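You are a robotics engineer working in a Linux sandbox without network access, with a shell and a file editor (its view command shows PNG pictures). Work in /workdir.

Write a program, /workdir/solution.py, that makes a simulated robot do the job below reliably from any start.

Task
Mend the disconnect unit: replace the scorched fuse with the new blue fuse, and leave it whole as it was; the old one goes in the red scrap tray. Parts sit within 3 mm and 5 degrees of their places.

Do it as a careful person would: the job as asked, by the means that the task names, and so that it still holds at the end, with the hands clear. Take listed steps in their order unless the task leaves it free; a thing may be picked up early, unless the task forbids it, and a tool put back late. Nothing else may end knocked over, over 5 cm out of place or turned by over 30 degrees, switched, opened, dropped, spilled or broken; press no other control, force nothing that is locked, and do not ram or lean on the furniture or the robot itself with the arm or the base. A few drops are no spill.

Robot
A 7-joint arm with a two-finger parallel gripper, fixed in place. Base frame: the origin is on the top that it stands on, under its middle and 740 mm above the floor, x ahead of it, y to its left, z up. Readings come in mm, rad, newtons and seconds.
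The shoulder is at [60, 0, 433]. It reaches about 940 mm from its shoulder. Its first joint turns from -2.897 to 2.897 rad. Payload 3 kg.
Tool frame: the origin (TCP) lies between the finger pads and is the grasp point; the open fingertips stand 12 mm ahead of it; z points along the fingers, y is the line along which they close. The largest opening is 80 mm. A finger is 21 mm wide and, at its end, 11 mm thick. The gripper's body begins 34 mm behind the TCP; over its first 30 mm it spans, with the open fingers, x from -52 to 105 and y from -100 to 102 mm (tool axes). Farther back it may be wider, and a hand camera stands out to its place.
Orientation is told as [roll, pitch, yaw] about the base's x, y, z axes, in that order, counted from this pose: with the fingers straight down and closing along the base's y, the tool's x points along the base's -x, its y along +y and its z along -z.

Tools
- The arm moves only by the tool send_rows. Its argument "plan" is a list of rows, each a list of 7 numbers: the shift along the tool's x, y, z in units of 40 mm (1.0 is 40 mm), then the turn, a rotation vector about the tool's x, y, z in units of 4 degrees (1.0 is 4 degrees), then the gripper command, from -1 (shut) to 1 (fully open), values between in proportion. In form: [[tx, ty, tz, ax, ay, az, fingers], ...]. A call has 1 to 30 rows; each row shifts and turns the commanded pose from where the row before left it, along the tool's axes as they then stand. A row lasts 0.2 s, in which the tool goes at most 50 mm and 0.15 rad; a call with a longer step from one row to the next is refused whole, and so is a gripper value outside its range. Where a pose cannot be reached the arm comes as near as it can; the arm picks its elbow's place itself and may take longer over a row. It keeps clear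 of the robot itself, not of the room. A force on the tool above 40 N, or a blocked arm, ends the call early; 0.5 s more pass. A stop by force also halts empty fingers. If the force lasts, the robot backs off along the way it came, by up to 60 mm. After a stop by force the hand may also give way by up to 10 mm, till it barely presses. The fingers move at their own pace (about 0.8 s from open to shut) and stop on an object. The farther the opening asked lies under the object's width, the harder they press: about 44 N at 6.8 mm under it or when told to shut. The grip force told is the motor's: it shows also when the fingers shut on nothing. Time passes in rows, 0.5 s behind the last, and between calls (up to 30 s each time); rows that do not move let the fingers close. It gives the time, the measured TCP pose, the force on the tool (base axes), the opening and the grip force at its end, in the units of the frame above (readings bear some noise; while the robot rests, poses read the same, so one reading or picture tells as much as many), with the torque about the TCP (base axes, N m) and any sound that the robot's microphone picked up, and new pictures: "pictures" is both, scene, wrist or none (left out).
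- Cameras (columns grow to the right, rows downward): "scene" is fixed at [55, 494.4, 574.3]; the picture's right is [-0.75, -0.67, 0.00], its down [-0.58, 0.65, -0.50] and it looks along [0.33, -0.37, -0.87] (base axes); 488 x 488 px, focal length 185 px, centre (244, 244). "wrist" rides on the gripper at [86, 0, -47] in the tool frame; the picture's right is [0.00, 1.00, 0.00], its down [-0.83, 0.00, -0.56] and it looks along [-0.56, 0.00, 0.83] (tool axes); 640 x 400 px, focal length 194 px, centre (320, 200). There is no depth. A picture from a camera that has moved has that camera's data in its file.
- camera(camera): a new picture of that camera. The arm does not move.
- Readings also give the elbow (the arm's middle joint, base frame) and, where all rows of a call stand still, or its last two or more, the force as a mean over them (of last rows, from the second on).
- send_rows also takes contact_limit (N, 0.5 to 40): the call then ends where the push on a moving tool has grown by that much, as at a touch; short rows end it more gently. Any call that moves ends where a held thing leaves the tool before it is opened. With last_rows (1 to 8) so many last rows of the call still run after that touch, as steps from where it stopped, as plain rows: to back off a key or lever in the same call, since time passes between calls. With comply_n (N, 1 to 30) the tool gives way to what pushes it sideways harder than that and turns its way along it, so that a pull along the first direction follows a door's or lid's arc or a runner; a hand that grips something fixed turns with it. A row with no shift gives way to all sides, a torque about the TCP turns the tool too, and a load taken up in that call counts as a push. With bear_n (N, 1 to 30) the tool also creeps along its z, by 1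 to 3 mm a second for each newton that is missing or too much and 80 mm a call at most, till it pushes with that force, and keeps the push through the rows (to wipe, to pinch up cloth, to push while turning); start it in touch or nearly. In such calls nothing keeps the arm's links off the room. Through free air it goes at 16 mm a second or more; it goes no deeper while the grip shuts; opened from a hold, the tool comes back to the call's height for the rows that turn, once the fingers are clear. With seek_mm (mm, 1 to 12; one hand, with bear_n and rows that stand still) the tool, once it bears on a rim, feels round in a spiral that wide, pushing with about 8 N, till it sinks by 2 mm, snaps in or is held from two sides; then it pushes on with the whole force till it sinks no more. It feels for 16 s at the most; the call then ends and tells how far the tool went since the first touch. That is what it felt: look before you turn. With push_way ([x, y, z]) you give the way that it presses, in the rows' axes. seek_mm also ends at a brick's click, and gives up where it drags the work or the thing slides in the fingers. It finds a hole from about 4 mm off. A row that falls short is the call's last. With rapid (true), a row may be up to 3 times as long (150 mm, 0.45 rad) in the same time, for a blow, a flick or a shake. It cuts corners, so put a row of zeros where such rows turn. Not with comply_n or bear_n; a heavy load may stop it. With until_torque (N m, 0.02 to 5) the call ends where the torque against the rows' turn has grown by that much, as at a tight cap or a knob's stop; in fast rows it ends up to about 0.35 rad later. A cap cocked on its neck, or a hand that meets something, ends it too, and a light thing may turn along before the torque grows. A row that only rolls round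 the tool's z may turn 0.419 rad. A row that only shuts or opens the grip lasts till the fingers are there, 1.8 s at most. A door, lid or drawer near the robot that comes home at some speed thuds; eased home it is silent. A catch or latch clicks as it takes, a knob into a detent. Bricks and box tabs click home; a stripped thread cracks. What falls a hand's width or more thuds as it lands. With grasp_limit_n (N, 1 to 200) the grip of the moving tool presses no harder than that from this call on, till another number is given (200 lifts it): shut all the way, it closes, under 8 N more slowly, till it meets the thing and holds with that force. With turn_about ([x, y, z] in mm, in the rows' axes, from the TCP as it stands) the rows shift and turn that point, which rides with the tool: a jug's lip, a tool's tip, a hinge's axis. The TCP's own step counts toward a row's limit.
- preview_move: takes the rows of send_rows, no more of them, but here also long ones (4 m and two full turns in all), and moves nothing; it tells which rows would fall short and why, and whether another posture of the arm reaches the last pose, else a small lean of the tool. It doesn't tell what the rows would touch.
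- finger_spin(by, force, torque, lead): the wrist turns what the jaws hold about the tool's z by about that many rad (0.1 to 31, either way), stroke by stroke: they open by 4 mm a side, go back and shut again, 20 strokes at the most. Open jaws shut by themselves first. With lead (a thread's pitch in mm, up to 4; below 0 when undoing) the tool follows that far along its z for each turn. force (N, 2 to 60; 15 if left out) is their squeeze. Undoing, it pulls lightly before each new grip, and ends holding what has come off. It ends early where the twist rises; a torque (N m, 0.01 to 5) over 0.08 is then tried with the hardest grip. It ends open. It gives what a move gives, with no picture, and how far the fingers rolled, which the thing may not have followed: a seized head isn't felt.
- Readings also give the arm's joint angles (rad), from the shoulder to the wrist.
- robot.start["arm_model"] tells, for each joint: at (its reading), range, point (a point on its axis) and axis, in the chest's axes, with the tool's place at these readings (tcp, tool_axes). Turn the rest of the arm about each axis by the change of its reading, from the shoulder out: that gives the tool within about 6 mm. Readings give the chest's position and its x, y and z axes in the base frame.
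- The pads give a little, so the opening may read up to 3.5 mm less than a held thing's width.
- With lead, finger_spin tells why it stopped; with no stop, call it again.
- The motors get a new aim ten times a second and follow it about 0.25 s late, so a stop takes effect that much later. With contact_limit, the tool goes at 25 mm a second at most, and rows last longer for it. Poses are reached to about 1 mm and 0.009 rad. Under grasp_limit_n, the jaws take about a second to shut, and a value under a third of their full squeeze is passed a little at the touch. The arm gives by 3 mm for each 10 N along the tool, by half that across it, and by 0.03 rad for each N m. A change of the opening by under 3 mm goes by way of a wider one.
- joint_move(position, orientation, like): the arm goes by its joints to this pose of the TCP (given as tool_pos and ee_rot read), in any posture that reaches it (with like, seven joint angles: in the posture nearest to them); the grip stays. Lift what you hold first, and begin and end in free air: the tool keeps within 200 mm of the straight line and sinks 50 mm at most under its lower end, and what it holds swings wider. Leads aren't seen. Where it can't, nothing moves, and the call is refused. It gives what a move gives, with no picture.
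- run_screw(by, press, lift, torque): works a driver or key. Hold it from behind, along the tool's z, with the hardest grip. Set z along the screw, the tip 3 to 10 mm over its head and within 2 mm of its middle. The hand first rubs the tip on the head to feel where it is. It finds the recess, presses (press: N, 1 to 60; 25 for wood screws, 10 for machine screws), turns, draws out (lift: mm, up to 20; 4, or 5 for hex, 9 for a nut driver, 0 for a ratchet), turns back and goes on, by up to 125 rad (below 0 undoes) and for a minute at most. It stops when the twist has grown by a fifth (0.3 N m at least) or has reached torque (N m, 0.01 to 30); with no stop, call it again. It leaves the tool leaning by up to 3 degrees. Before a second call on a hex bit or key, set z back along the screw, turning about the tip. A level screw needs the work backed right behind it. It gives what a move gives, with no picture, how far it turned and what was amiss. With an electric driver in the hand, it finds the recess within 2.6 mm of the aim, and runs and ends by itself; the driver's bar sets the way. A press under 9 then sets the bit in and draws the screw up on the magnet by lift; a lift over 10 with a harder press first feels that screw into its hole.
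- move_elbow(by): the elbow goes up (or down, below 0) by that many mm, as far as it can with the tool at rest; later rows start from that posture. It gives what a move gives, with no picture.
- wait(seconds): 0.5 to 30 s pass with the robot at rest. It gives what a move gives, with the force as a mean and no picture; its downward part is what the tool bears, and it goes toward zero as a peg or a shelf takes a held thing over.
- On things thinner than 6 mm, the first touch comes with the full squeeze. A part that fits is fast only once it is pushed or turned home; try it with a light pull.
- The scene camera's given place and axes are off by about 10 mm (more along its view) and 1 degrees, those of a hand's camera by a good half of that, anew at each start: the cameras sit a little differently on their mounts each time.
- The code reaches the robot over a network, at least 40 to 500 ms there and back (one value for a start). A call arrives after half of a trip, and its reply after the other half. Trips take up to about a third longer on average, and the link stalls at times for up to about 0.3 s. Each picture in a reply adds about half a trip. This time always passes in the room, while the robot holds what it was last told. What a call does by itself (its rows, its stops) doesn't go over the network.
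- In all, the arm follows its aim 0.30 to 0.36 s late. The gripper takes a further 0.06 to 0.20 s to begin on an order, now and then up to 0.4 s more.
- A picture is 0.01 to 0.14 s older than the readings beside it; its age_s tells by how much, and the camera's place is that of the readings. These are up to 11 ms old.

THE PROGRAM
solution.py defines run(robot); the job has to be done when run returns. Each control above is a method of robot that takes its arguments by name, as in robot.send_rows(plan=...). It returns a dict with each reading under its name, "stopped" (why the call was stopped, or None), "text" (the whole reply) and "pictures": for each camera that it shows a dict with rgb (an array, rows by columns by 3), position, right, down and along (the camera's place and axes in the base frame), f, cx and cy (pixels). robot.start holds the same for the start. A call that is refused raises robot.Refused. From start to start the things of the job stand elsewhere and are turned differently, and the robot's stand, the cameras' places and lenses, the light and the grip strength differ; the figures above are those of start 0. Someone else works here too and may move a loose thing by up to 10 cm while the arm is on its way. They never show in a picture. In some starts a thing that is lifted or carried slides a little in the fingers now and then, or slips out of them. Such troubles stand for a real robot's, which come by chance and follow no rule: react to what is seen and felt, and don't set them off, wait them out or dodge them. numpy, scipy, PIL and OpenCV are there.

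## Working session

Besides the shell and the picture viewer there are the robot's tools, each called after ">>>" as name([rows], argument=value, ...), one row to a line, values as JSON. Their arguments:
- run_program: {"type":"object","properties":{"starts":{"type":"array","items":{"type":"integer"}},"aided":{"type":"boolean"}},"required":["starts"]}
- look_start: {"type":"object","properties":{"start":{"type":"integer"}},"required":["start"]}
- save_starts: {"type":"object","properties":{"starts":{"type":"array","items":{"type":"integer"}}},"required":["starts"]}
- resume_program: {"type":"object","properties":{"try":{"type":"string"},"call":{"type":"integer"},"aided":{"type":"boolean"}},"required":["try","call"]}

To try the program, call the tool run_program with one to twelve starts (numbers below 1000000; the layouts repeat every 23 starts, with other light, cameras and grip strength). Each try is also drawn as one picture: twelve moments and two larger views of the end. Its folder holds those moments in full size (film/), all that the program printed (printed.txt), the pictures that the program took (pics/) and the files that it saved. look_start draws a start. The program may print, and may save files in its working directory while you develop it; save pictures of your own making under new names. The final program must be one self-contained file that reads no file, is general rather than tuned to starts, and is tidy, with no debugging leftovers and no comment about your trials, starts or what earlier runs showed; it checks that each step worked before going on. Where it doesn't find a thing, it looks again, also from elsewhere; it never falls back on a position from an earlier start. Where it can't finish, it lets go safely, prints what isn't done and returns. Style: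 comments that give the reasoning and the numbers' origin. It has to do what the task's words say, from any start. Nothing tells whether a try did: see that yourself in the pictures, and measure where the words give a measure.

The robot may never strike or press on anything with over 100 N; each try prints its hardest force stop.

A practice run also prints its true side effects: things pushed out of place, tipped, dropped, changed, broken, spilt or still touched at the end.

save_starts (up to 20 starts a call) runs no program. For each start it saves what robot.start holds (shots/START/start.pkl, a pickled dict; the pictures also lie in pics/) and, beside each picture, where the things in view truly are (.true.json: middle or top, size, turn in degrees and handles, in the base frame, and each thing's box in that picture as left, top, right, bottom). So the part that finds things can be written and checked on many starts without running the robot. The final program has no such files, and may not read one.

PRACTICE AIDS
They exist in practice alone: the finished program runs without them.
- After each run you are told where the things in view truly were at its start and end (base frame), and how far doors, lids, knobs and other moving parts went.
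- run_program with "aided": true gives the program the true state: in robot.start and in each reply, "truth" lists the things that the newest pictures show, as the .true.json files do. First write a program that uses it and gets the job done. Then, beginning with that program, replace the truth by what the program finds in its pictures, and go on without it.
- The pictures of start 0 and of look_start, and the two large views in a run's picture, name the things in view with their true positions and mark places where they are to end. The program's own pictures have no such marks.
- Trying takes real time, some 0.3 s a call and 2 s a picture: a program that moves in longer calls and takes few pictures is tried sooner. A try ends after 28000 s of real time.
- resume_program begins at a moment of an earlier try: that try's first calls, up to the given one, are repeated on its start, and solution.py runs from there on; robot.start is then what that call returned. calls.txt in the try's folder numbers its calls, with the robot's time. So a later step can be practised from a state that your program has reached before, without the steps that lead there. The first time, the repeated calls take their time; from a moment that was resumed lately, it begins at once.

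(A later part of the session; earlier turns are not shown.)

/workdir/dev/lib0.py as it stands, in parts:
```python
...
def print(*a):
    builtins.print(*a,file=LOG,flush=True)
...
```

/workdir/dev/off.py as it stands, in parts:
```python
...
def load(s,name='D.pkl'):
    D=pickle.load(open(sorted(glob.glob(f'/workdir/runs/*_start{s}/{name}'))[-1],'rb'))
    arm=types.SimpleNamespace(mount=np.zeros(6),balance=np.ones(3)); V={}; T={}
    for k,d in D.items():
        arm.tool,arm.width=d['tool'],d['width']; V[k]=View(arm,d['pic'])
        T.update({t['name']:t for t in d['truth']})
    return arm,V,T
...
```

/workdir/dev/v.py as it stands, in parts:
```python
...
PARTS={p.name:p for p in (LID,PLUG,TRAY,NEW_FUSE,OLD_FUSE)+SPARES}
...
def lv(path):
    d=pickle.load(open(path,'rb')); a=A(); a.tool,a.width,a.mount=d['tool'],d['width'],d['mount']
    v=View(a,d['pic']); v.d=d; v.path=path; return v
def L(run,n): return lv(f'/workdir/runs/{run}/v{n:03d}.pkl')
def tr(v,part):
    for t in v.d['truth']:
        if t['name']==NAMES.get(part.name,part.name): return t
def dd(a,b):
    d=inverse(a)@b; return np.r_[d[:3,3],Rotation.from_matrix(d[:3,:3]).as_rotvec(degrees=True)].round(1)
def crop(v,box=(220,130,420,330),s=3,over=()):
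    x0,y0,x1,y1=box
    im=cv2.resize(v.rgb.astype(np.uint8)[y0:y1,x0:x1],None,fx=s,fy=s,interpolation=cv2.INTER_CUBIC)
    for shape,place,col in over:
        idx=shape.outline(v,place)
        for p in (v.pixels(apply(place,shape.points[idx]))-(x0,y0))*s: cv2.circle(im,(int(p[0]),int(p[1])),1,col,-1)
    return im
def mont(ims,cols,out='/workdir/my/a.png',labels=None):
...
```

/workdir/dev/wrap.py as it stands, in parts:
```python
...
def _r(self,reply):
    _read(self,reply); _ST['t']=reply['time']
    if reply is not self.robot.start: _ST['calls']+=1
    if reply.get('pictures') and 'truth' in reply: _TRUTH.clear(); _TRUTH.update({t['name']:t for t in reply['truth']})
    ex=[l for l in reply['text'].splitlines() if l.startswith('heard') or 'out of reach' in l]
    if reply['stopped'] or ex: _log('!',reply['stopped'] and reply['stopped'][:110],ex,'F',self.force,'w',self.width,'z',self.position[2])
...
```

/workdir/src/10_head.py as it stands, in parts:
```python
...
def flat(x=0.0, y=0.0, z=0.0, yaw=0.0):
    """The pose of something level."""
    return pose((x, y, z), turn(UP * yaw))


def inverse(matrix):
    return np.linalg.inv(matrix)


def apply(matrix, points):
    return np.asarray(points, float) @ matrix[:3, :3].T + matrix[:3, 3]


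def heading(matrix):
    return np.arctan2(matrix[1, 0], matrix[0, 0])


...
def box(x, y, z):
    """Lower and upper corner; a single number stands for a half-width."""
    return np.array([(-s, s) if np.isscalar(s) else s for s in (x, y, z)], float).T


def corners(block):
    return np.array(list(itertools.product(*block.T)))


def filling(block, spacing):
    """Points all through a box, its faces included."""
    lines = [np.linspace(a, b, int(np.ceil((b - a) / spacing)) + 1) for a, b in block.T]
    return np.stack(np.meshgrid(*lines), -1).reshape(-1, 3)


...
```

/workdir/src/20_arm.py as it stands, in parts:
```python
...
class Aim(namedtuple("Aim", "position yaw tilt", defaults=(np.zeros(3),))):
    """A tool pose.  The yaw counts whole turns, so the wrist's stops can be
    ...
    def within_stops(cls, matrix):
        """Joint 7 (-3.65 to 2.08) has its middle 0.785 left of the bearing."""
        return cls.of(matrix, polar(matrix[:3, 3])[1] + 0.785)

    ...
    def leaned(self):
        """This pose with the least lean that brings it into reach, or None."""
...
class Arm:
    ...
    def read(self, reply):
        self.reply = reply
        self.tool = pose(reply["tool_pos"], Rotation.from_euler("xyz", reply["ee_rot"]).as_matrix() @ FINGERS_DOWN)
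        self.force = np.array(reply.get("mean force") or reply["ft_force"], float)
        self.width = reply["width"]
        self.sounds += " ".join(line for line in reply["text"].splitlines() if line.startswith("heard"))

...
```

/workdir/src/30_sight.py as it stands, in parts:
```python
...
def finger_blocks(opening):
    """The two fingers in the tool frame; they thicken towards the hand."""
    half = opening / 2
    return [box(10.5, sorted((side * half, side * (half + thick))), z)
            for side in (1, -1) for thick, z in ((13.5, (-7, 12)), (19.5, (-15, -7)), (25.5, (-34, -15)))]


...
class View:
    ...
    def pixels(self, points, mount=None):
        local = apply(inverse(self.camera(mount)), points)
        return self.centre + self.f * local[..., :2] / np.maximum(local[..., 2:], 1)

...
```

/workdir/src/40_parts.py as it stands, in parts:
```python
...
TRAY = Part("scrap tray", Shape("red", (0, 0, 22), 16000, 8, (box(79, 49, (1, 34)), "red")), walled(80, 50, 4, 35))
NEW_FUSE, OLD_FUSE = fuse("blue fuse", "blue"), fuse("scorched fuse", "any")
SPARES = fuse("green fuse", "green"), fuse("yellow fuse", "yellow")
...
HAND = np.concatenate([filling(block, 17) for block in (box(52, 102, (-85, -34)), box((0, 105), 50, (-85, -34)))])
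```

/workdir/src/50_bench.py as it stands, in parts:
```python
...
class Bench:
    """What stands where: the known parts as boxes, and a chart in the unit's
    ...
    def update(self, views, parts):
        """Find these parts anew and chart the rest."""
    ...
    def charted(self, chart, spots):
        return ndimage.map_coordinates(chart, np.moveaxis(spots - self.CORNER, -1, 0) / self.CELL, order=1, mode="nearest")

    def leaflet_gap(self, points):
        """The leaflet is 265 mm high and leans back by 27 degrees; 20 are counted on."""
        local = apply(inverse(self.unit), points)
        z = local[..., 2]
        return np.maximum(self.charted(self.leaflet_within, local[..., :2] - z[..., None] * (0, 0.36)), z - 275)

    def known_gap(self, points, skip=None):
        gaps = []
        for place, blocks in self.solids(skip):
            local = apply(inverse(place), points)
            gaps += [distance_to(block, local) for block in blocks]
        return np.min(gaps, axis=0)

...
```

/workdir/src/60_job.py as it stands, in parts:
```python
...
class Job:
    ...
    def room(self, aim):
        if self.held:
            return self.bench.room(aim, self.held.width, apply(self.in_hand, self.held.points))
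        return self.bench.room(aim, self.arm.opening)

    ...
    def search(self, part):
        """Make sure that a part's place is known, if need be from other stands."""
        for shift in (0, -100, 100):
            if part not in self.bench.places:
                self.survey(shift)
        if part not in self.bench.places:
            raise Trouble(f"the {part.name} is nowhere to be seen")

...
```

>>> run_program(starts=[9,10,11,12,13,14,15,16,17,18,19,20], aided=true)

```text
start 9: the program ran to its end; ended at 139 s after 47 calls; force stops 0; side effects: none; picture: runs/015_start9/film.png
truly, at the start (base frame, mm): blue fuse middle [334.0, 585.0, 15.0], turned 73.0 degrees; grey lid middle [230.0, 480.0, 61.0], turned 90.0 degrees; orange service plug middle [255.0, 550.0, 63.0], turned 90.0 degrees; red scrap tray top [61.0, 430.0, 4.0], turned 87.0 degrees; leaflet middle [-118.0, 591.0, 133.0], turned 92.0 degrees; red scrap tray middle [61.0, 430.0, 18.0], turned 87.0 degrees; green fuse middle [120.0, 720.0, 15.0], turned 90.0 degrees
truly, at the end (base frame, mm): blue fuse middle [334.0, 585.0, 15.0], turned 73.0 degrees; grey lid middle [296.0, 198.0, 17.0], turned 90.0 degrees; orange service plug middle [107.0, 573.0, 23.0], turned 90.0 degrees; scorched fuse middle [192.0, 672.0, 15.0], turned 90.0 degrees; red scrap tray top [61.0, 430.0, 4.0], turned 87.0 degrees; green fuse middle [120.0, 720.0, 15.0], turned 90.0 degrees; yellow fuse middle [280.0, 720.0, 15.0], turned 90.0 degrees; leaflet middle [-118.0, 591.0, 133.0], turned 92.0 degrees; red scrap tray middle [61.0, 430.0, 18.0], turned 87.0 degrees
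Stopped: there is no room for the hand at the scrap tray.  Not done: scrap the scorched fuse; fit the blue fuse; put the lid back; put the service plug back.

start 10: the program ran to its end; ended at 307 s after 109 calls; force stops 0; side effects: none; picture: runs/015_start10/film.png
truly, at the start (base frame, mm): blue fuse middle [261.0, 636.0, 15.0], turned -167.0 degrees; grey lid middle [180.0, 480.0, 61.0], turned 90.0 degrees; orange service plug middle [205.0, 550.0, 63.0], turned 90.0 degrees; red scrap tray top [41.0, 416.0, 4.0], turned 84.0 degrees; leaflet middle [-157.0, 438.0, 133.0], turned 92.0 degrees; red scrap tray middle [41.0, 416.0, 18.0], turned 84.0 degrees; green fuse middle [70.0, 720.0, 15.0], turned 90.0 degrees
truly, at the end (base frame, mm): grey lid middle [180.0, 480.0, 61.0], turned 90.0 degrees; orange service plug middle [205.0, 550.0, 63.0], turned 90.0 degrees; scorched fuse middle [42.0, 416.0, 19.0], turned 84.0 degrees; red scrap tray top [41.0, 416.0, 4.0], turned 84.0 degrees; yellow fuse middle [230.0, 720.0, 15.0], turned 90.0 degrees; red scrap tray middle [41.0, 416.0, 18.0], turned 84.0 degrees; green fuse middle [70.0, 720.0, 15.0], turned 90.0 degrees; leaflet middle [-157.0, 438.0, 133.0], turned 92.0 degrees

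start 11: the program ran to its end; ended at 137 s after 24 calls; force stops 0; side effects: none; picture: runs/015_start11/film.png
truly, at the start (base frame, mm): blue fuse middle [447.0, 230.0, 15.0], turned 169.0 degrees; grey lid middle [467.0, 71.0, 61.0], turned 45.0 degrees; orange service plug middle [534.0, 102.0, 63.0], turned 45.0 degrees; red scrap tray top [269.0, 117.0, 4.0], turned 29.0 degrees
truly, at the end (base frame, mm): blue fuse middle [447.0, 230.0, 15.0], turned 169.0 degrees; grey lid middle [467.0, 71.0, 61.0], turned 45.0 degrees; orange service plug middle [534.0, 102.0, 64.0], turned 45.0 degrees; red scrap tray top [269.0, 117.0, 4.0], turned 29.0 degrees; yellow fuse middle [672.0, 205.0, 15.0], turned 45.0 degrees; green fuse middle [559.0, 318.0, 15.0], turned 45.0 degrees; red scrap tray middle [269.0, 117.0, 18.0], turned 29.0 degrees
the service plug slipped out of the fingers; trying again
Stopped: the service plug is nowhere to be seen.  Not done: pull the service plug; take the lid off; scrap the scorched fuse; fit the blue fuse; put the lid back; put the service plug back.

start 12: the program ran to its end; ended at 392 s after 136 calls; force stops 0; side effects: none; picture: runs/015_start12/film.png
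truly, at the start (base frame, mm): blue fuse middle [448.0, 408.0, 15.0], turned -97.0 degrees; grey lid middle [431.0, 247.0, 61.0], turned 45.0 degrees; orange service plug middle [499.0, 279.0, 63.0], turned 45.0 degrees; red scrap tray top [274.0, 298.0, 4.0], turned 36.0 degrees; red scrap tray middle [274.0, 298.0, 18.0], turned 36.0 degrees; yellow fuse middle [636.0, 382.0, 15.0], turned 45.0 degrees; green fuse middle [523.0, 495.0, 15.0], turned 45.0 degrees
truly, at the end (base frame, mm): grey lid middle [431.0, 247.0, 61.0], turned 45.0 degrees; orange service plug middle [499.0, 279.0, 63.0], turned 45.0 degrees; scorched fuse middle [273.0, 297.0, 19.0], turned 36.0 degrees; red scrap tray top [274.0, 298.0, 4.0], turned 36.0 degrees; yellow fuse middle [636.0, 382.0, 15.0], turned 45.0 degrees; green fuse middle [523.0, 495.0, 15.0], turned 45.0 degrees; red scrap tray middle [274.0, 298.0, 18.0], turned 36.0 degrees; leaflet middle [247.0, 600.0, 133.0], turned 57.0 degrees

start 13: the program ran to its end; ended at 289 s after 100 calls; force stops 0; side effects: none; picture: runs/015_start13/film.png
truly, at the start (base frame, mm): blue fuse middle [599.0, 42.0, 15.0], turned -83.0 degrees; grey lid middle [537.0, 141.0, 61.0], turned 45.0 degrees; orange service plug middle [605.0, 173.0, 63.0], turned 45.0 degrees; red scrap tray top [392.0, 234.0, 4.0], turned 66.0 degrees; leaflet middle [343.0, 460.0, 133.0], turned 46.0 degrees; red scrap tray middle [392.0, 234.0, 18.0], turned 66.0 degrees
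truly, at the end (base frame, mm): grey lid middle [537.0, 141.0, 61.0], turned 45.0 degrees; orange service plug middle [605.0, 173.0, 63.0], turned 45.0 degrees; scorched fuse middle [390.0, 234.0, 19.0], turned 67.0 degrees; red scrap tray top [392.0, 234.0, 4.0], turned 66.0 degrees; yellow fuse middle [743.0, 276.0, 15.0], turned 45.0 degrees; green fuse middle [629.0, 389.0, 15.0], turned 45.0 degrees; red scrap tray middle [392.0, 234.0, 18.0], turned 66.0 degrees; leaflet middle [343.0, 460.0, 133.0], turned 46.0 degrees

start 14: the program ran to its end; ended at 348 s after 115 calls; force stops 0; side effects: none; picture: runs/015_start14/film.png
truly, at the start (base frame, mm): blue fuse middle [707.0, 354.0, 15.0], turned 76.0 degrees; grey lid middle [537.0, 141.0, 61.0], turned 45.0 degrees; orange service plug middle [605.0, 173.0, 63.0], turned 45.0 degrees; red scrap tray top [415.0, 233.0, 4.0], turned 42.0 degrees; leaflet middle [358.0, 490.0, 133.0], turned 59.0 degrees; red scrap tray middle [415.0, 233.0, 18.0], turned 42.0 degrees; green fuse middle [629.0, 389.0, 15.0], turned 45.0 degrees
truly, at the end (base frame, mm): grey lid middle [537.0, 141.0, 61.0], turned 45.0 degrees; orange service plug middle [605.0, 173.0, 63.0], turned 45.0 degrees; scorched fuse middle [414.0, 235.0, 19.0], turned 57.0 degrees; red scrap tray top [415.0, 233.0, 4.0], turned 42.0 degrees; yellow fuse middle [743.0, 276.0, 15.0], turned 45.0 degrees; red scrap tray middle [415.0, 233.0, 18.0], turned 42.0 degrees; green fuse middle [629.0, 389.0, 15.0], turned 45.0 degrees; leaflet middle [358.0, 490.0, 133.0], turned 59.0 degrees
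the service plug slipped out of the fingers; trying again

start 15: the program ran to its end; ended at 360 s after 116 calls; force stops 0; side effects: none; picture: runs/015_start15/film.png
truly, at the start (base frame, mm): blue fuse middle [603.0, 172.0, 15.0], turned 42.0 degrees; grey lid middle [467.0, 141.0, 61.0], turned 45.0 degrees; orange service plug middle [534.0, 173.0, 63.0], turned 45.0 degrees; red scrap tray top [288.0, 212.0, 4.0], turned 26.0 degrees; green fuse middle [559.0, 389.0, 15.0], turned 45.0 degrees; yellow fuse middle [672.0, 276.0, 15.0], turned 45.0 degrees; red scrap tray middle [288.0, 212.0, 18.0], turned 26.0 degrees; leaflet middle [237.0, 447.0, 133.0], turned 43.0 degrees
truly, at the end (base frame, mm): grey lid middle [467.0, 141.0, 61.0], turned 45.0 degrees; orange service plug middle [534.0, 173.0, 63.0], turned 45.0 degrees; scorched fuse middle [286.0, 211.0, 19.0], turned 25.0 degrees; red scrap tray top [288.0, 212.0, 4.0], turned 26.0 degrees; yellow fuse middle [672.0, 276.0, 15.0], turned 45.0 degrees; green fuse middle [559.0, 389.0, 15.0], turned 45.0 degrees; red scrap tray middle [288.0, 212.0, 18.0], turned 26.0 degrees; leaflet middle [237.0, 447.0, 133.0], turned 43.0 degrees
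the blue fuse slipped out of the fingers; trying again

start 16: the program ran to its end; ended at 272 s after 101 calls; force stops 0; side effects: none; picture: runs/015_start16/film.png
truly, at the start (base frame, mm): blue fuse middle [293.0, 632.0, 15.0], turned -141.0 degrees; grey lid middle [330.0, 430.0, 61.0], turned 90.0 degrees; orange service plug middle [355.0, 500.0, 63.0], turned 90.0 degrees; red scrap tray top [157.0, 428.0, 4.0], turned 84.0 degrees
truly, at the end (base frame, mm): grey lid middle [330.0, 430.0, 61.0], turned 90.0 degrees; orange service plug middle [355.0, 500.0, 63.0], turned 90.0 degrees; scorched fuse middle [159.0, 449.0, 19.0], turned 84.0 degrees; red scrap tray top [157.0, 428.0, 4.0], turned 84.0 degrees; yellow fuse middle [380.0, 670.0, 15.0], turned 90.0 degrees; red scrap tray middle [157.0, 428.0, 18.0], turned 84.0 degrees; green fuse middle [220.0, 670.0, 15.0], turned 90.0 degrees; leaflet middle [-24.0, 466.0, 133.0], turned 88.0 degrees

start 17: the program crashed; ended at 146 s after 41 calls; force stops 0; side effects: du fuse old is still touched; picture: runs/015_start17/film.png
truly, at the start (base frame, mm): blue fuse middle [616.0, -157.0, 15.0], turned -1.0 degrees; grey lid middle [380.0, -180.0, 61.0], turned 0.0 degrees; orange service plug middle [450.0, -205.0, 63.0], turned 0.0 degrees; red scrap tray top [265.0, -28.0, 4.0], turned 0.0 degrees; leaflet middle [442.0, 159.0, 133.0], turned 0.0 degrees
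truly, at the end (base frame, mm): blue fuse middle [616.0, -157.0, 15.0], turned -1.0 degrees; grey lid middle [757.0, -14.0, 17.0], turned -45.0 degrees; orange service plug middle [449.0, -55.0, 23.0], turned 1.0 degrees; scorched fuse middle [271.0, -30.0, 189.0], turned 1.0 degrees; red scrap tray top [265.0, -28.0, 4.0], turned 0.0 degrees; red scrap tray middle [265.0, -28.0, 18.0], turned 0.0 degrees; leaflet middle [442.0, 159.0, 133.0], turned 0.0 degrees; green fuse middle [620.0, -70.0, 15.0], turned 0.0 degrees; yellow fuse middle [620.0, -230.0, 15.0], turned 0.0 degrees
Traceback (most recent call last):
  File "solution.py", line 1067, in run
    try: _run(robot)
         ~~~~^^^^^^^
  File "solution.py", line 1000, in run
    steps[0][1]()
    ~~~~~~~~~~~^^
  File "solution.py", line 994, in <lambda>
    ("scrap the scorched fuse", lambda: job.shift(OLD_FUSE, job.scrap)),
                                        ~~~~~~~~~^^^^^^^^^^^^^^^^^^^^^
  File "solution.py", line 976, in shift
    return put()
  File "solution.py", line 1046, in g
    pre=getattr(self,'in_hand',None); r=f(self,*a,**k)
                                        ~^^^^^^^^^^^^^
  File "solution.py", line 931, in scrap
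    self.travel(self.aim_for(place, 170).leaned(), settle=2, look=True)
    ~~~~~~~~~~~^^^^^^^^^^^^^^^^^^^^^^^^^^^^^^^^^^^^^^^^^^^^^^^^^^^^^^^^
  File "solution.py", line 692, in travel
    for z in np.arange(max(self.arm.aim.position[2], goal.position[2]), HIGH + 60, 12):
                                                     ^^^^^^^^^^^^^
AttributeError: 'NoneType' object has no attribute 'position'

start 18: the program ran to its end; ended at 264 s after 100 calls; force stops 0; side effects: none; picture: runs/015_start18/film.png
truly, at the start (base frame, mm): blue fuse middle [332.0, 727.0, 15.0], turned 147.0 degrees; grey lid middle [330.0, 380.0, 61.0], turned 90.0 degrees; orange service plug middle [355.0, 450.0, 63.0], turned 90.0 degrees; red scrap tray top [162.0, 349.0, 4.0], turned 94.0 degrees; red scrap tray middle [162.0, 349.0, 18.0], turned 94.0 degrees; yellow fuse middle [380.0, 620.0, 15.0], turned 90.0 degrees; green fuse middle [220.0, 620.0, 15.0], turned 90.0 degrees; leaflet middle [-33.0, 460.0, 133.0], turned 86.0 degrees
truly, at the end (base frame, mm): grey lid middle [330.0, 380.0, 61.0], turned 90.0 degrees; orange service plug middle [355.0, 450.0, 63.0], turned 90.0 degrees; scorched fuse middle [160.0, 347.0, 19.0], turned 94.0 degrees; red scrap tray top [162.0, 349.0, 4.0], turned 94.0 degrees; yellow fuse middle [380.0, 620.0, 15.0], turned 90.0 degrees; green fuse middle [220.0, 620.0, 15.0], turned 90.0 degrees; red scrap tray middle [162.0, 349.0, 18.0], turned 94.0 degrees; leaflet middle [-33.0, 460.0, 133.0], turned 86.0 degrees

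start 19: the program ran to its end; ended at 276 s after 102 calls; force stops 0; side effects: none; picture: runs/015_start19/film.png
truly, at the start (base frame, mm): blue fuse middle [620.0, 471.0, 15.0], turned -169.0 degrees; grey lid middle [396.0, 212.0, 61.0], turned 45.0 degrees; orange service plug middle [463.0, 244.0, 63.0], turned 45.0 degrees; red scrap tray top [270.0, 294.0, 4.0], turned 42.0 degrees; green fuse middle [488.0, 460.0, 15.0], turned 45.0 degrees; leaflet middle [183.0, 527.0, 133.0], turned 47.0 degrees; red scrap tray middle [270.0, 294.0, 18.0], turned 42.0 degrees; yellow fuse middle [601.0, 346.0, 15.0], turned 45.0 degrees
truly, at the end (base frame, mm): grey lid middle [396.0, 212.0, 61.0], turned 45.0 degrees; orange service plug middle [463.0, 244.0, 63.0], turned 45.0 degrees; scorched fuse middle [270.0, 293.0, 19.0], turned 42.0 degrees; red scrap tray top [270.0, 294.0, 4.0], turned 42.0 degrees; yellow fuse middle [601.0, 346.0, 15.0], turned 45.0 degrees; red scrap tray middle [270.0, 294.0, 18.0], turned 42.0 degrees; green fuse middle [488.0, 460.0, 15.0], turned 45.0 degrees; leaflet middle [183.0, 527.0, 133.0], turned 47.0 degrees

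start 20: the program ran to its end; ended at 302 s after 110 calls; force stops 0; side effects: none; picture: runs/015_start20/film.png
truly, at the start (base frame, mm): blue fuse middle [196.0, 611.0, 15.0], turned -1.0 degrees; grey lid middle [330.0, 480.0, 61.0], turned 90.0 degrees; orange service plug middle [355.0, 550.0, 63.0], turned 90.0 degrees; red scrap tray top [188.0, 410.0, 4.0], turned 83.0 degrees
truly, at the end (base frame, mm): grey lid middle [330.0, 480.0, 61.0], turned 90.0 degrees; orange service plug middle [355.0, 550.0, 63.0], turned 90.0 degrees; scorched fuse middle [189.0, 410.0, 19.0], turned 83.0 degrees; red scrap tray top [188.0, 410.0, 4.0], turned 83.0 degrees; yellow fuse middle [380.0, 720.0, 15.0], turned 90.0 degrees; green fuse middle [220.0, 720.0, 15.0], turned 90.0 degrees; red scrap tray middle [188.0, 410.0, 18.0], turned 83.0 degrees; leaflet middle [-18.0, 449.0, 133.0], turned 93.0 degrees
```

```bash
cd /workdir; cat > dev/stat.py <<'E'
# compact digest of dev logs: stat.py RUNPREFIX
import sys,glob,re
for run in sorted(glob.glob(f'/workdir/runs/{sys.argv[1]}_*'),key=lambda r:int(r.split('start')[-1])):
    out=[]; cur=None; T=[]
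    def flush():
        if len(T)>1:
            xs=[t[0] for t in T]; zs=[t[1] for t in T]
            if max(xs)-min(xs)>1.9 or max(zs)-min(zs)>1.9: out.append(f'slide {cur}: '+' '.join(f'({x:.0f},{z:.0f},{t})' for x,z,t in T))
        T.clear()
    for l in open(run+'/log.txt'):
        m=re.search(r'c\d+ +take (.*)',l)
        if m: flush(); cur=m.group(1)
        m=re.search(r"T \(array\(\[ *(\S+), +(\S+), +(\S+) *\]\), (\d+)",l)
        if m: T.append((float(m.group(1)),float(m.group(3)),int(m.group(4))))
        if 'left the tool' in l: out.append(f'DROP {cur} at '+l[:12]+l[l.rindex('w '):].strip())
        elif 'passed its limit' in l or 'out of reach' in l: out.append('STOP '+l[:12]+cur)
        elif 'EXC' in l and (not out or l.split('EXC')[1].strip()[:60] not in out[-1]): out.append(l[:12]+l.split('EXC')[1].strip()[:60])
        elif '-> False' in l: out.append(l[:12]+cur+l.split('->')[1].rstrip()[:70])
    flush(); print(run[-11:],l.strip()[:50]); [print('    ',o) for o in out]
E
python dev/stat.py 015
```

```text
/015_start9 138.9 c47   end; real 170 cpu 20
      120.3 c39  Trouble('there is no room for the hand at the scrap tray')
015_start10 307.0 c109  end; real 321 cpu 33
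     slide service plug: (1,15,0) (0,22,3) (1,22,4)
015_start11 136.8 c24   end; real 201 cpu 53
       60.4 c13  Lost('the service plug slipped out of the fingers')
      127.4 c23  Trouble('the service plug is nowhere to be seen')
015_start12 392.2 c136  end; real 361 cpu 34
       74.0 c17  service plug False [224.  28.   0.]
       85.6 c21  service plug False [ 168. -108.    0.]
      349.5 c114 service plug False short [1.7 1.9 5.4] F [-1.05 -1.03 17.03]
015_start13 288.4 c100  end; real 294 cpu 30
015_start14 348.0 c115  end; real 341 cpu 40
     slide blue fuse: (-0,6,0) (0,10,0) (-1,10,2)
     DROP service plug at  267.8 c89  w 0.0 z 102.2
      267.8 c89  Lost('the service plug slipped out of the fingers')
015_start15 359.5 c116  end; real 346 cpu 55
     DROP blue fuse at  175.6 c53  w 0.0 z 85.2
      175.6 c53  Lost('the blue fuse slipped out of the fingers')
015_start16 272.3 c101  end; real 280 cpu 32Traceback (most recent call last):
  File "/workdir/dev/stat.py", line 18, in <module>
    elif '-> False' in l: out.append(l[:12]+cur+l.split('->')[1].rstrip()[:70])
                                     ~~~~~~^~~~
TypeError: can only concatenate str (not "NoneType") to str
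```

```bash
cd /workdir && sed -i 's/out=\[\]; cur=None/out=[]; cur="-"/' dev/stat.py && python dev/stat.py 015 | tail -8; echo; sed -n '/take service plug/,/take lid/p' runs/015_start12/log.txt | cut -c1-230 | grep -v " view " | head -48; sed -n '/take service plug/,/survey/p' runs/015_start11/log.txt | cut -c1-200 | head -8
```

```text
      175.6 c53  Lost('the blue fuse slipped out of the fingers')
015_start16 272.3 c101  end; real 280 cpu 32
015_start17 
        5.5 c2   - False [0. 0. 0.] [0. 0. 0.] None
015_start18 264.1 c100  end; real 270 cpu 28
     slide lid: (0,8,0) (0,8,1) (0,12,1)
015_start19 276.1 c102  end; real 270 cpu 26
015_start20 301.8 c110  end; real 308 cpu 32

  33.3 c7    take service plug
  47.1 c8      sight service plug
  47.1 c8        -> True [ 69.9 -25.3  40.    0.    0.   -0.2] truth-est [ 0.  -0.2  0. ] yaw 0.1
  59.0 c12     ! None ['heard: pop'] F [ 0.  -0.6 -0.3] w 13.3 z 96.6
  60.6 c13     check_hold
  60.6 c13       -> change [ 4.2 -0.7 -1.5  0.  -5.2 -0.3] hold [ 2.3 -0.7 -0.6  0.  -5.2 -0.3] truth-est [-1.9  0.6  1.9] yaw 0.6 w 13.3 T (array([ 1.9, -0.1, 13. ]), 0)
  60.6 c13   park
  60.6 c13     set_down
  65.4 c14       check_hold
  65.4 c14         -> change [ 1.3  0.3  2.8  0.  -6.7  0.5] hold [  3.4  -0.4   2.3  -0.  -11.9   0.2] truth-est [-1.   0.1 -0.6] yaw 0.3 w 13.3 T (array([ 2.2, -0.3, 13. ]), 5)
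  71.2 c16       ! stopped in row 5: the force on the tool changed by as much as was asked; the commanded pose now lies on the ro [] F [ 1.  -0.1  0.1] w 13.3 z 38.9
  74.0 c17       -> False [224.  28.   0.]
  74.0 c17     set_down
  77.3 c18       check_hold
  77.3 c18         -> change [ 0.  -0.   0.5 -0.  -1.2 -0.1] hold [  3.3  -0.4   2.8  -0.  -13.1   0.1] truth-est [-0.3  0.6 -1.2] yaw 0.2 w 13.3 T (array([ 2. ,  0.2, 13.1]), 12)
  82.8 c20       ! stopped in row 5: the force on the tool changed by as much as was asked; the commanded pose now lies on the ro [] F [ 1.  -0.1  0.1] w 13.3 z 39.1
  85.6 c21       -> False [ 168. -108.    0.]
  85.6 c21     set_down
  90.4 c22       check_hold
  90.4 c22         -> change [-6.1 -0.  -3.4  0.  14.1  0.1] hold [-1.9 -0.5 -2.  -0.   1.   0.1] truth-est [-0.7  0.9  2.5] yaw -0.4 w 13.3 T (array([ 2.2,  0.5, 13.4]), 13)
  96.5 c24       release
 104.9 c28       -> True [216. 188.   0.]
 104.9 c28   take lid
 299.8 c93   take service plug
 303.8 c94     sight service plug
 303.8 c94       -> True [212.8 189.2   0.    0.    0.   -1.5] truth-est [0.2 0.2 0. ] yaw 0.4
 318.5 c99     check_hold
 318.5 c99       -> change [ 5.1 -0.7 -2.6 -0.  -6.   0.2] hold [ 5.1 -0.7 -1.5 -0.  -5.7  0.2] truth-est [-1.8  0.7  2.5] yaw 0.1 w 13.1 T (array([-0.8, -0.1, 13.3]), 0)
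 318.5 c99   seat
 323.1 c100    check_hold
 323.1 c100      -> change [ 0.   0.2  0.   0.   0.5 -0.5] hold [ 5.1 -0.5 -1.5  0.  -5.2 -0.3] truth-est [-2.5 -0.1  2.6] yaw 0.3 w 13.1 T (array([-0.2, -0.6, 13.2]), 6)
 325.5 c101    check_hold
 325.5 c101      -> change [ 0.5  0.2  4.7  0.  -6.7  0.3] hold [  5.1  -0.4   3.2   0.  -12.   -0. ] truth-est [-0.3  0.7 -1.3] yaw -0.4 w 13.1 T (array([-0.4,  0.3, 12.6]), 6)
 327.7 c102    press
 330.3 c103      ! stopped in row 9: the force on the tool changed by as much as was asked; the commanded pose now lies on the ro [] F [ 3.6 -0.8  0. ] w 13.1 z 85.7
 349.5 c114      -> False short [1.7 1.9 5.4] F [-1.05 -1.03 17.03]
 353.6 c116    check_hold
 353.6 c116      -> change [-5.6 -0.5 -1.8 -0.  11.1 -0.3] hold [ 0.  -0.8  0.3 -0.  -0.8 -0.3] truth-est [0.3 0.8 0.2] yaw 0.4 w 13.1 T (array([-0. , -0.1, 13.5]), 12)
 356.6 c117    press
 359.0 c118      ! stopped in row 8: the force on the tool changed by as much as was asked; the commanded pose now lies on the ro [] F [ 0.1 -0.5  0.2] w 13.1 z 89.5
 381.9 c131      ! None ['heard: snap'] F [-3.29 -3.34  3.93] w 13.2 z 76.2
 381.9 c131      -> True short [-1.1 -2.3 -0.5] F [-3.29 -3.34  3.93]
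 381.9 c131    release
 390.2 c135  withdraw
 392.2 c136  end; real 361 cpu 34
  33.7 c7    take service plug
  47.6 c8      sight service plug
  47.6 c8        view 7 q5 0.30 miss [-0.3 -0.6  0.1 -0.   0.  -0.2]
  47.6 c8        -> True [ 69.6 -24.6  40.    0.    0.   -0.1] truth-est [ 0.3 -0.6  0. ] yaw 0.1
  50.5 c9      view 8 q5 0.42 miss [ 0.9  0.4  0.8  0.   0.  -0.3]
  58.9 c12     ! None ['heard: pop'] F [-0.3 -0.4 -0.6] w 13.4 z 97.0
  60.4 c13     EXC Lost('the service plug slipped out of the fingers')
  63.4 c14   take service plug
```

```bash
cd /workdir && cat > dev/drops.py <<'E'
# where dropped parts landed: drops.py RUNPREFIX...
exec(open('/workdir/dev/v.py').read())
import re
for pre in sys.argv[1:]:
  for run in sorted(glob.glob(f'/workdir/runs/{pre}_*'),key=lambda r:int(r.split('start')[-1])):
    n=0; lines=open(run+'/log.txt').read().splitlines()
    for i,l in enumerate(lines):
        m=re.search(r'view (\d+)',l)
        if m: n=int(m.group(1))
        m=re.search(r"Lost\('the (.*) slipped",l)
        if m and 'slipped' not in lines[i-1]:
            p=PARTS[m.group(1)]; v=lv(f'{run}/v{n:03d}.pkl'); U=v.d['unit']
            def show(t): return t and (apply(inverse(U),t['centre']).round(0),'yaw',round((t['yaw']-np.degrees(heading(U))+180)%360-180),'tilt',t['tilt'])
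            after=None
            for k in range(n+1,n+5):
                if os.path.exists(f'{run}/v{k:03d}.pkl'): after=after or tr(lv(f'{run}/v{k:03d}.pkl'),p)
            print(run[-11:],p.name,l[:12],'held' if v.d['held'] else 'lift',lines[i-1][-22:] if 'left the tool' in lines[i-1] else '-','|',*(show(tr(v,p)) or ()),'->',*(show(after) or ()))
E
python dev/drops.py 014 015; grep -n "thud\|heard" runs/015_start15/log.txt | cut -c1-150 | head; sed -n 50,54p runs/015_start15/calls.txt
```

```text
/014_start3 blue fuse  170.5 c53   lift  0.6 0.7] w 0.3 z 42.0 | [235.  35.  15.] yaw -93 tilt 0 -> [237.  35.  15.] yaw -92 tilt 0
/014_start6 scorched fuse  122.0 c39   lift - | [-40.  -0.  31.] yaw 0 tilt 0 -> [-58.  33.  24.] yaw 12 tilt 90
015_start11 service plug   60.4 c13   lift - | [ 70. -25.  63.] yaw 0 tilt 0 -> [ 70. -25.  64.] yaw 0 tilt 0
015_start14 service plug  267.8 c89   lift 1 -0.13] w 0.0 z 102.2 | [126. 125.  23.] yaw 0 tilt 0 -> [126. 130.  23.] yaw 0 tilt 0
015_start15 blue fuse  175.6 c53   lift 0.3  0. ] w 0.0 z 85.2 | [118. -75.  15.] yaw -3 tilt 0 -> [116. -75.  15.] yaw -3 tilt 0
18:  62.3 c12     ! None ['heard: pop'] F [-0.7 -0.5 -0.4] w 13.1 z 97.4
35:  97.4 c25     ! None ['heard: pop'] F [ 1.   0.6 -2. ] w 13.6 z 82.0
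49: 133.2 c38     ! None ['heard: pop'] F [-0.3 -0.2 -1.4] w 25.7 z 55.1
99: 245.1 c67       ! None ['heard: snap'] F [-0.1 -0.8  2.7] w 25.5 z 39.1
119: 298.0 c89       ! None ['heard: snap'] F [-3.82 -2.36 17.48] w 13.6 z 77.0
139: 349.6 c111      ! None ['heard: snap'] F [-2.13 -3.31  5.25] w 13.3 z 77.2
50 168.0 s send_rows
51 170.4 s send_rows
52 173.1 s send_rows
53 175.6 s send_rows
54 178.6 s send_rows
```

```bash
cd /workdir && cat > /tmp/t.py <<'E'
exec(open('/workdir/dev/v.py').read())
import re
ims=[]
def ov(run):
    L_=open(run+'/log.txt').read(); i=L_.index('take scorched'); return int(re.search(r'view (\d+)',L_[i:]).group(1))
vs=[L('014_start6',17),L('014_start6',18)]+[lv(f'{r}/v{ov(r):03d}.pkl') for r in ['/workdir/runs/'+x for x in ('013_start0','014_start3','014_start5','015_start12','015_start15','015_start19')]]
for k,v in enumerate(vs):
    c=v.pixels(apply(v.d['unit'],(-40,0,30))).astype(int); h=90 if k>1 else 60
    b=(c[0]-h,max(c[1]-h,0),c[0]+h,max(c[1]-h,0)+2*h); s=180/h*1
    rgb=v.rgb[b[1]:b[3],b[0]:b[2]]; g=(np.clip(rgb/120,0,1)**0.8*255).astype(np.uint8)
    sm=cv2.GaussianBlur(rgb,(0,0),1.0)+3; t=np.log(sm[...,0]/sm[...,2]); 
    tt=cv2.applyColorMap(np.clip((t+0.1)/1.3*255,0,255).astype(np.uint8),cv2.COLORMAP_TURBO)[...,::-1]
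    ims.append(cv2.resize(np.vstack([g,tt]),(300,600),interpolation=cv2.INTER_CUBIC))
    if k>1:
        for nm,p in (('top',(-40,-9,46)),('plate',(-65.5,8,36)),('copper',(-75,25,8)),('floor',(-50,-40,6))):
            px=v.pixels(apply(v.d['unit'],p)).astype(int); print(nm,np.median(v.rgb[px[1]-2:px[1]+3,px[0]-2:px[0]+3].reshape(-1,3),0),end=' ')
        print()
mont(ims,4)
E
python /tmp/t.py
```

```text
top [43. 34. 27.] plate [29. 22. 17.] copper [102.  60.  35.] floor [24. 22. 23.] 
top [53. 47. 39.] plate [30. 23. 19.] copper [102.  65.  40.] floor [25. 25. 25.] 
top [36. 32. 26.] plate [23. 17. 13.] copper [85. 50. 29.] floor [19. 18. 18.] 
top [67. 62. 52.] plate [29. 23. 19.] copper [97. 61. 36.] floor [26. 25. 25.] 
top [49. 44. 37.] plate [24. 19. 16.] copper [84. 55. 33.] floor [20. 20. 21.] 
top [40. 35. 29.] plate [23. 17. 13.] copper [87. 54. 33.] floor [21. 20. 21.] 
```

View /workdir/my/a.png

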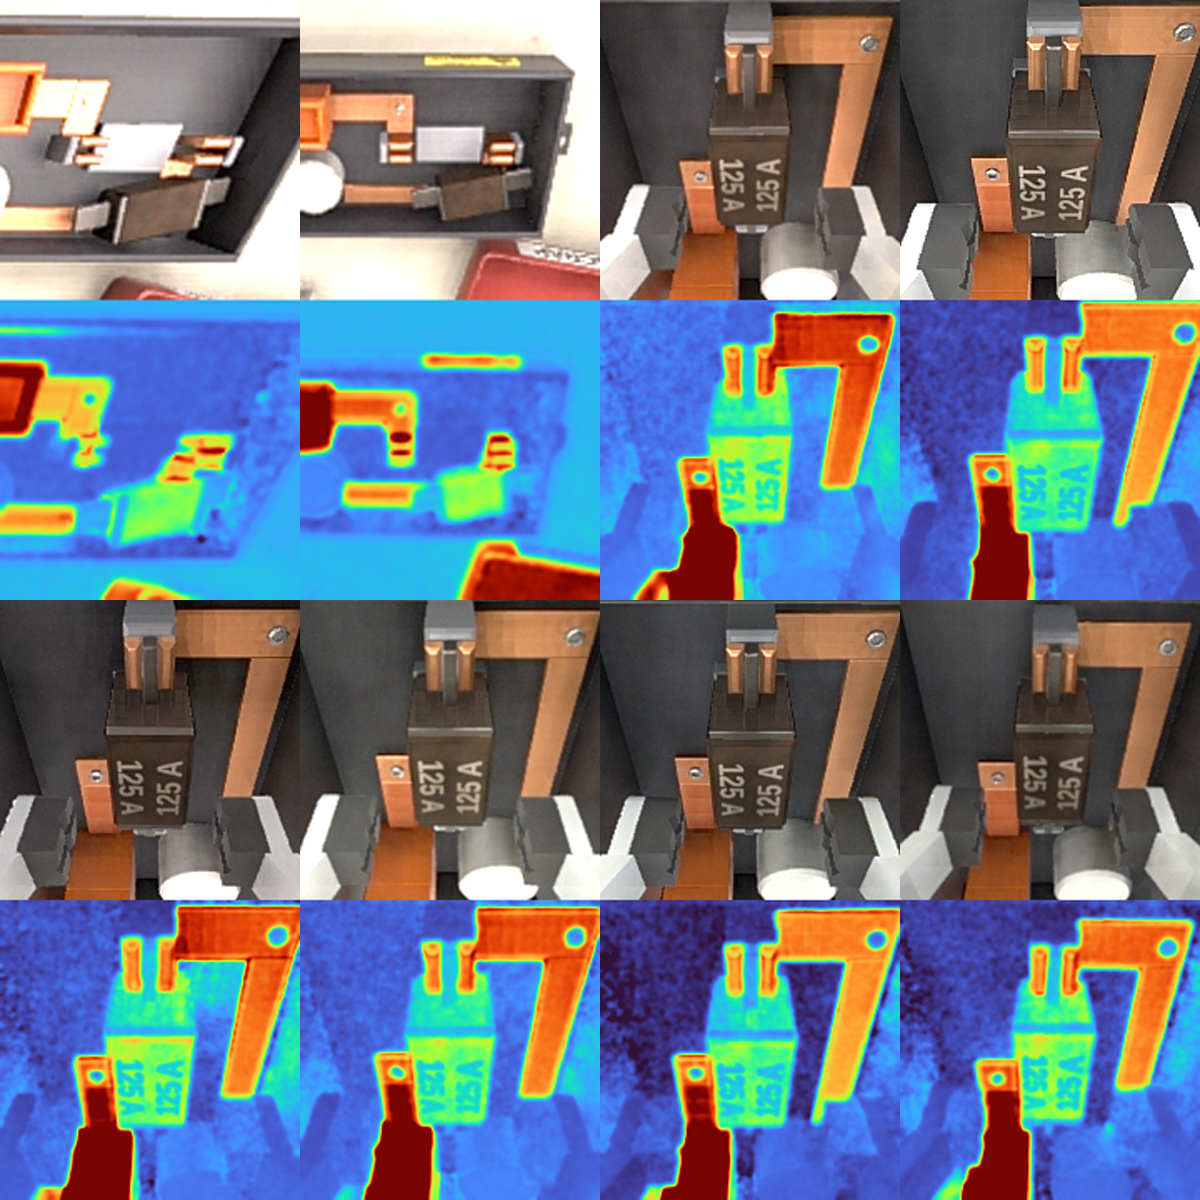

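```bash
cd /workdir && cat > /tmp/t.py <<'E'
exec(open('/workdir/dev/v.py').read())
run='015_start9'
vs=[L(run,n) for n in (2,3,4)]; last=L(run,16)
for v in vs: v.arm=last.arm
b=Bench(last.d['unit']); b.update(vs,(TRAY,NEW_FUSE)+SPARES)
for n,m in last.d['places'].items(): b.places[PARTS[n]]=m
b.places.pop(OLD_FUSE,None)
print({p.name:dd(b.unit,m)[[0,1,5]] for p,m in b.places.items()})
for ht,al in itertools.product((0,1),(0,-20,20)):
    place=b.places[TRAY]@flat(al,0,4,np.pi*ht); aim=Aim.within_stops(place@inverse(last.d['in_hand'])).leaned()
    if aim is None: print(ht,al,None); continue
    pts=apply(aim.matrix,np.concatenate([HAND]+[filling(x,6) for x in finger_blocks(34)])); loc=apply(inverse(b.unit),pts)
    st=np.maximum(b.charted(b.strange_within,loc[...,:2]),loc[...,2]-35)
    print(ht,al,aim.tilt,b.room(aim,34),'strange',st.min(),loc[st.argmin()],'leaf',b.leaflet_gap(pts).min(),'known',b.known_gap(pts).min())
im=np.dstack([b.bare_within>0,b.strange_within==0,b.leaflet_within==0]).astype(np.uint8)*200
mont([cv2.resize(im.transpose(1,0,2)[::-1],(640,400),interpolation=0),vs[0].rgb.astype(np.uint8)],2)
E
python /tmp/t.py; grep -c "sight" runs/01[345]_*/log.txt | tr '\n' ' ' | sed 's/runs.//g;s/.log.txt//g'
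```

```text
{'lid': array([-282.3,  -66.7,   -0.4]), 'service plug': array([ 96.2, 123.5,   0.1]), 'scrap tray': array([-51.2, 168.4, 177.1]), 'blue fuse': array([ 104.8, -103.3,  163. ]), 'green fuse': array([239.1, 110.8,   0.9]), 'yellow fuse': array([ 240.1,  -49.9, -179.9])}
0 0 [ 0. -0.  0.] 0.0 strange 25.199999999999996 [-97.08 272.89  60.2 ] leaf 0.0 known 6.685057965343304
0 -20 [ 0. -0.  0.] 0.0 strange 25.199999999999996 [-77.11 271.88  60.2 ] leaf 0.0 known 6.685057965343307
0 20 [ 0. -0.  0.] 0.0 strange 25.199999999999996 [-117.06  273.9    60.2 ] leaf 0.0 known 6.685057965343304
1 0 [ 0. -0.  0.] 0.0 strange 25.199999999999996 [-85.72 238.27  60.2 ] leaf 0.0 known 6.685057965343307
1 -20 [ 0. -0.  0.] 0.0 strange 25.199999999999996 [-65.74 237.26  60.2 ] leaf 0.0 known 6.685057965343307
1 20 [ 0. -0.  0.] 0.0 strange 25.199999999999996 [-105.69  239.28   60.2 ] leaf 0.0 known 6.685057965343307
013_start0:6 014_start1:4 014_start2:6 014_start3:5 014_start4:4 014_start5:4 014_start6:2 014_start7:4 014_start8:4 015_start10:6 015_start11:1 015_start12:6 015_start13:6 015_start14:7 015_start15:7 015_start16:6 015_start17:3 015_start18:6 015_start19:6 015_start20:6 015_start9:2 
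```

View /workdir/my/a.png

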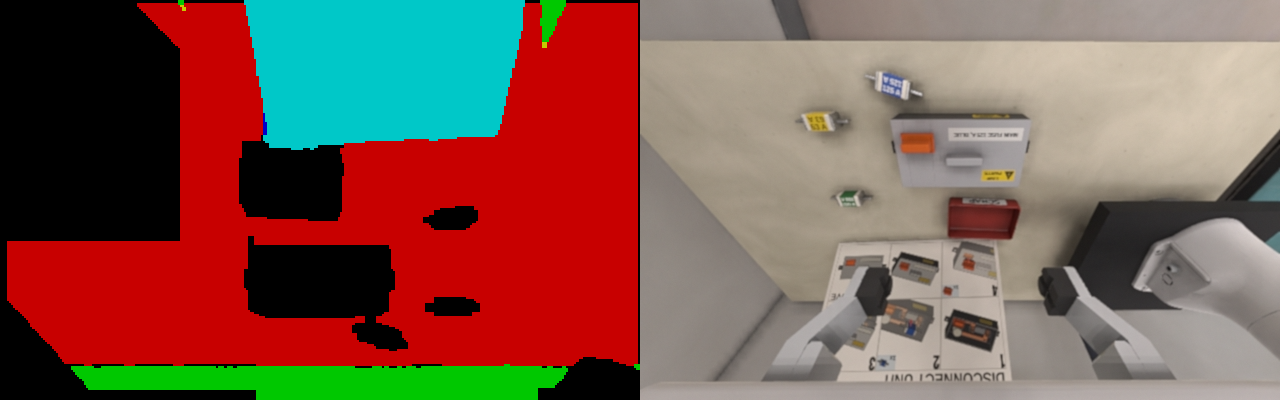

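```bash
cd /workdir && cat >> dev/v.py <<'E'
def wire(im,v,place,blocks,box_,s,col):
    for b in blocks:
        c=corners(b); px=(v.pixels(apply(place,c))-np.array(box_[:2]))*s
        for i in range(8):
            for j in range(i):
                if (c[i]!=c[j]).sum()==1: cv2.line(im,tuple(px[i].round().astype(int).tolist()),tuple(px[j].round().astype(int).tolist()),col,1)
E
cat > /tmp/t.py <<'E'
exec(open('/workdir/dev/v.py').read())
import re,json
ims=[]
blocks=[box((-62,-18),13,(6,16)),box((-84,-68),7,(6,36)),box((-12,4),7,(6,36)),box((-92,-86),7,(6,40)),box((6,12),7,(6,40)),box((45,95),(-41,-9),(6,42)),box((40,80),(5,45),(6,44)),box(106,56,(6,50))]
for run,n,h in (('015_start19',16,130),('014_start6',17,70),('014_start6',18,70),('015_start13',22,130)):
    v=L(run,n); c=v.pixels(apply(v.d['unit'],(-10,0,30))).astype(int); b=(c[0]-h,max(c[1]-int(h*.8),0),c[0]+h,max(c[1]-int(h*.8),0)+int(1.6*h)); s=350/h
    v.rgb=np.clip(v.rgb/160,0,1)**0.8*255
    im=crop(v,b,s); wire(im,v,v.d['unit'],blocks,b,s,(0,255,0)); ims.append(im)
mont(ims,2)
S=pickle.load(open('/workdir/shots/0/start.pkl','rb')); print([np.round(j['range'],2) for j in S['arm_model']['joints']] if 'joints' in S['arm_model'] else S['arm_model'])
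E
python /tmp/t.py | cut -c1-600
```

```text
{'at': [0.74508, -0.11659, 0.05952, 2.58012, 0.011, 0.67789, 0.7957], 'range': [[-2.86234, 2.86234], [-1.72788, 1.72788], [-2.86234, 2.86234], [0.10472, 3.03687], [-2.86234, 2.86234], [-0.57596, 3.12414], [-3.64774, 2.07694]], 'point': [[60.0, 0.0, 0.0], [60.0, 0.0, 0.0], [33.0, -24.9, 313.9], [89.8, 34.2, 323.5], [302.6, 252.7, 76.1], [302.6, 252.7, 76.1], [364.2, 315.6, -30.9]], 'axis': [[0.0, 0.0, 1.0], [-0.678, 0.7351, 0.0], [-0.0854, -0.0788, 0.9932], [-0.7203, 0.6936, -0.0069], [0.4389, 0.448, -0.7789], [-0.7143, 0.6998, 0.0], [0.0, 0.0, -1.0]], 'slides': [False, False, False, False, Fal
```

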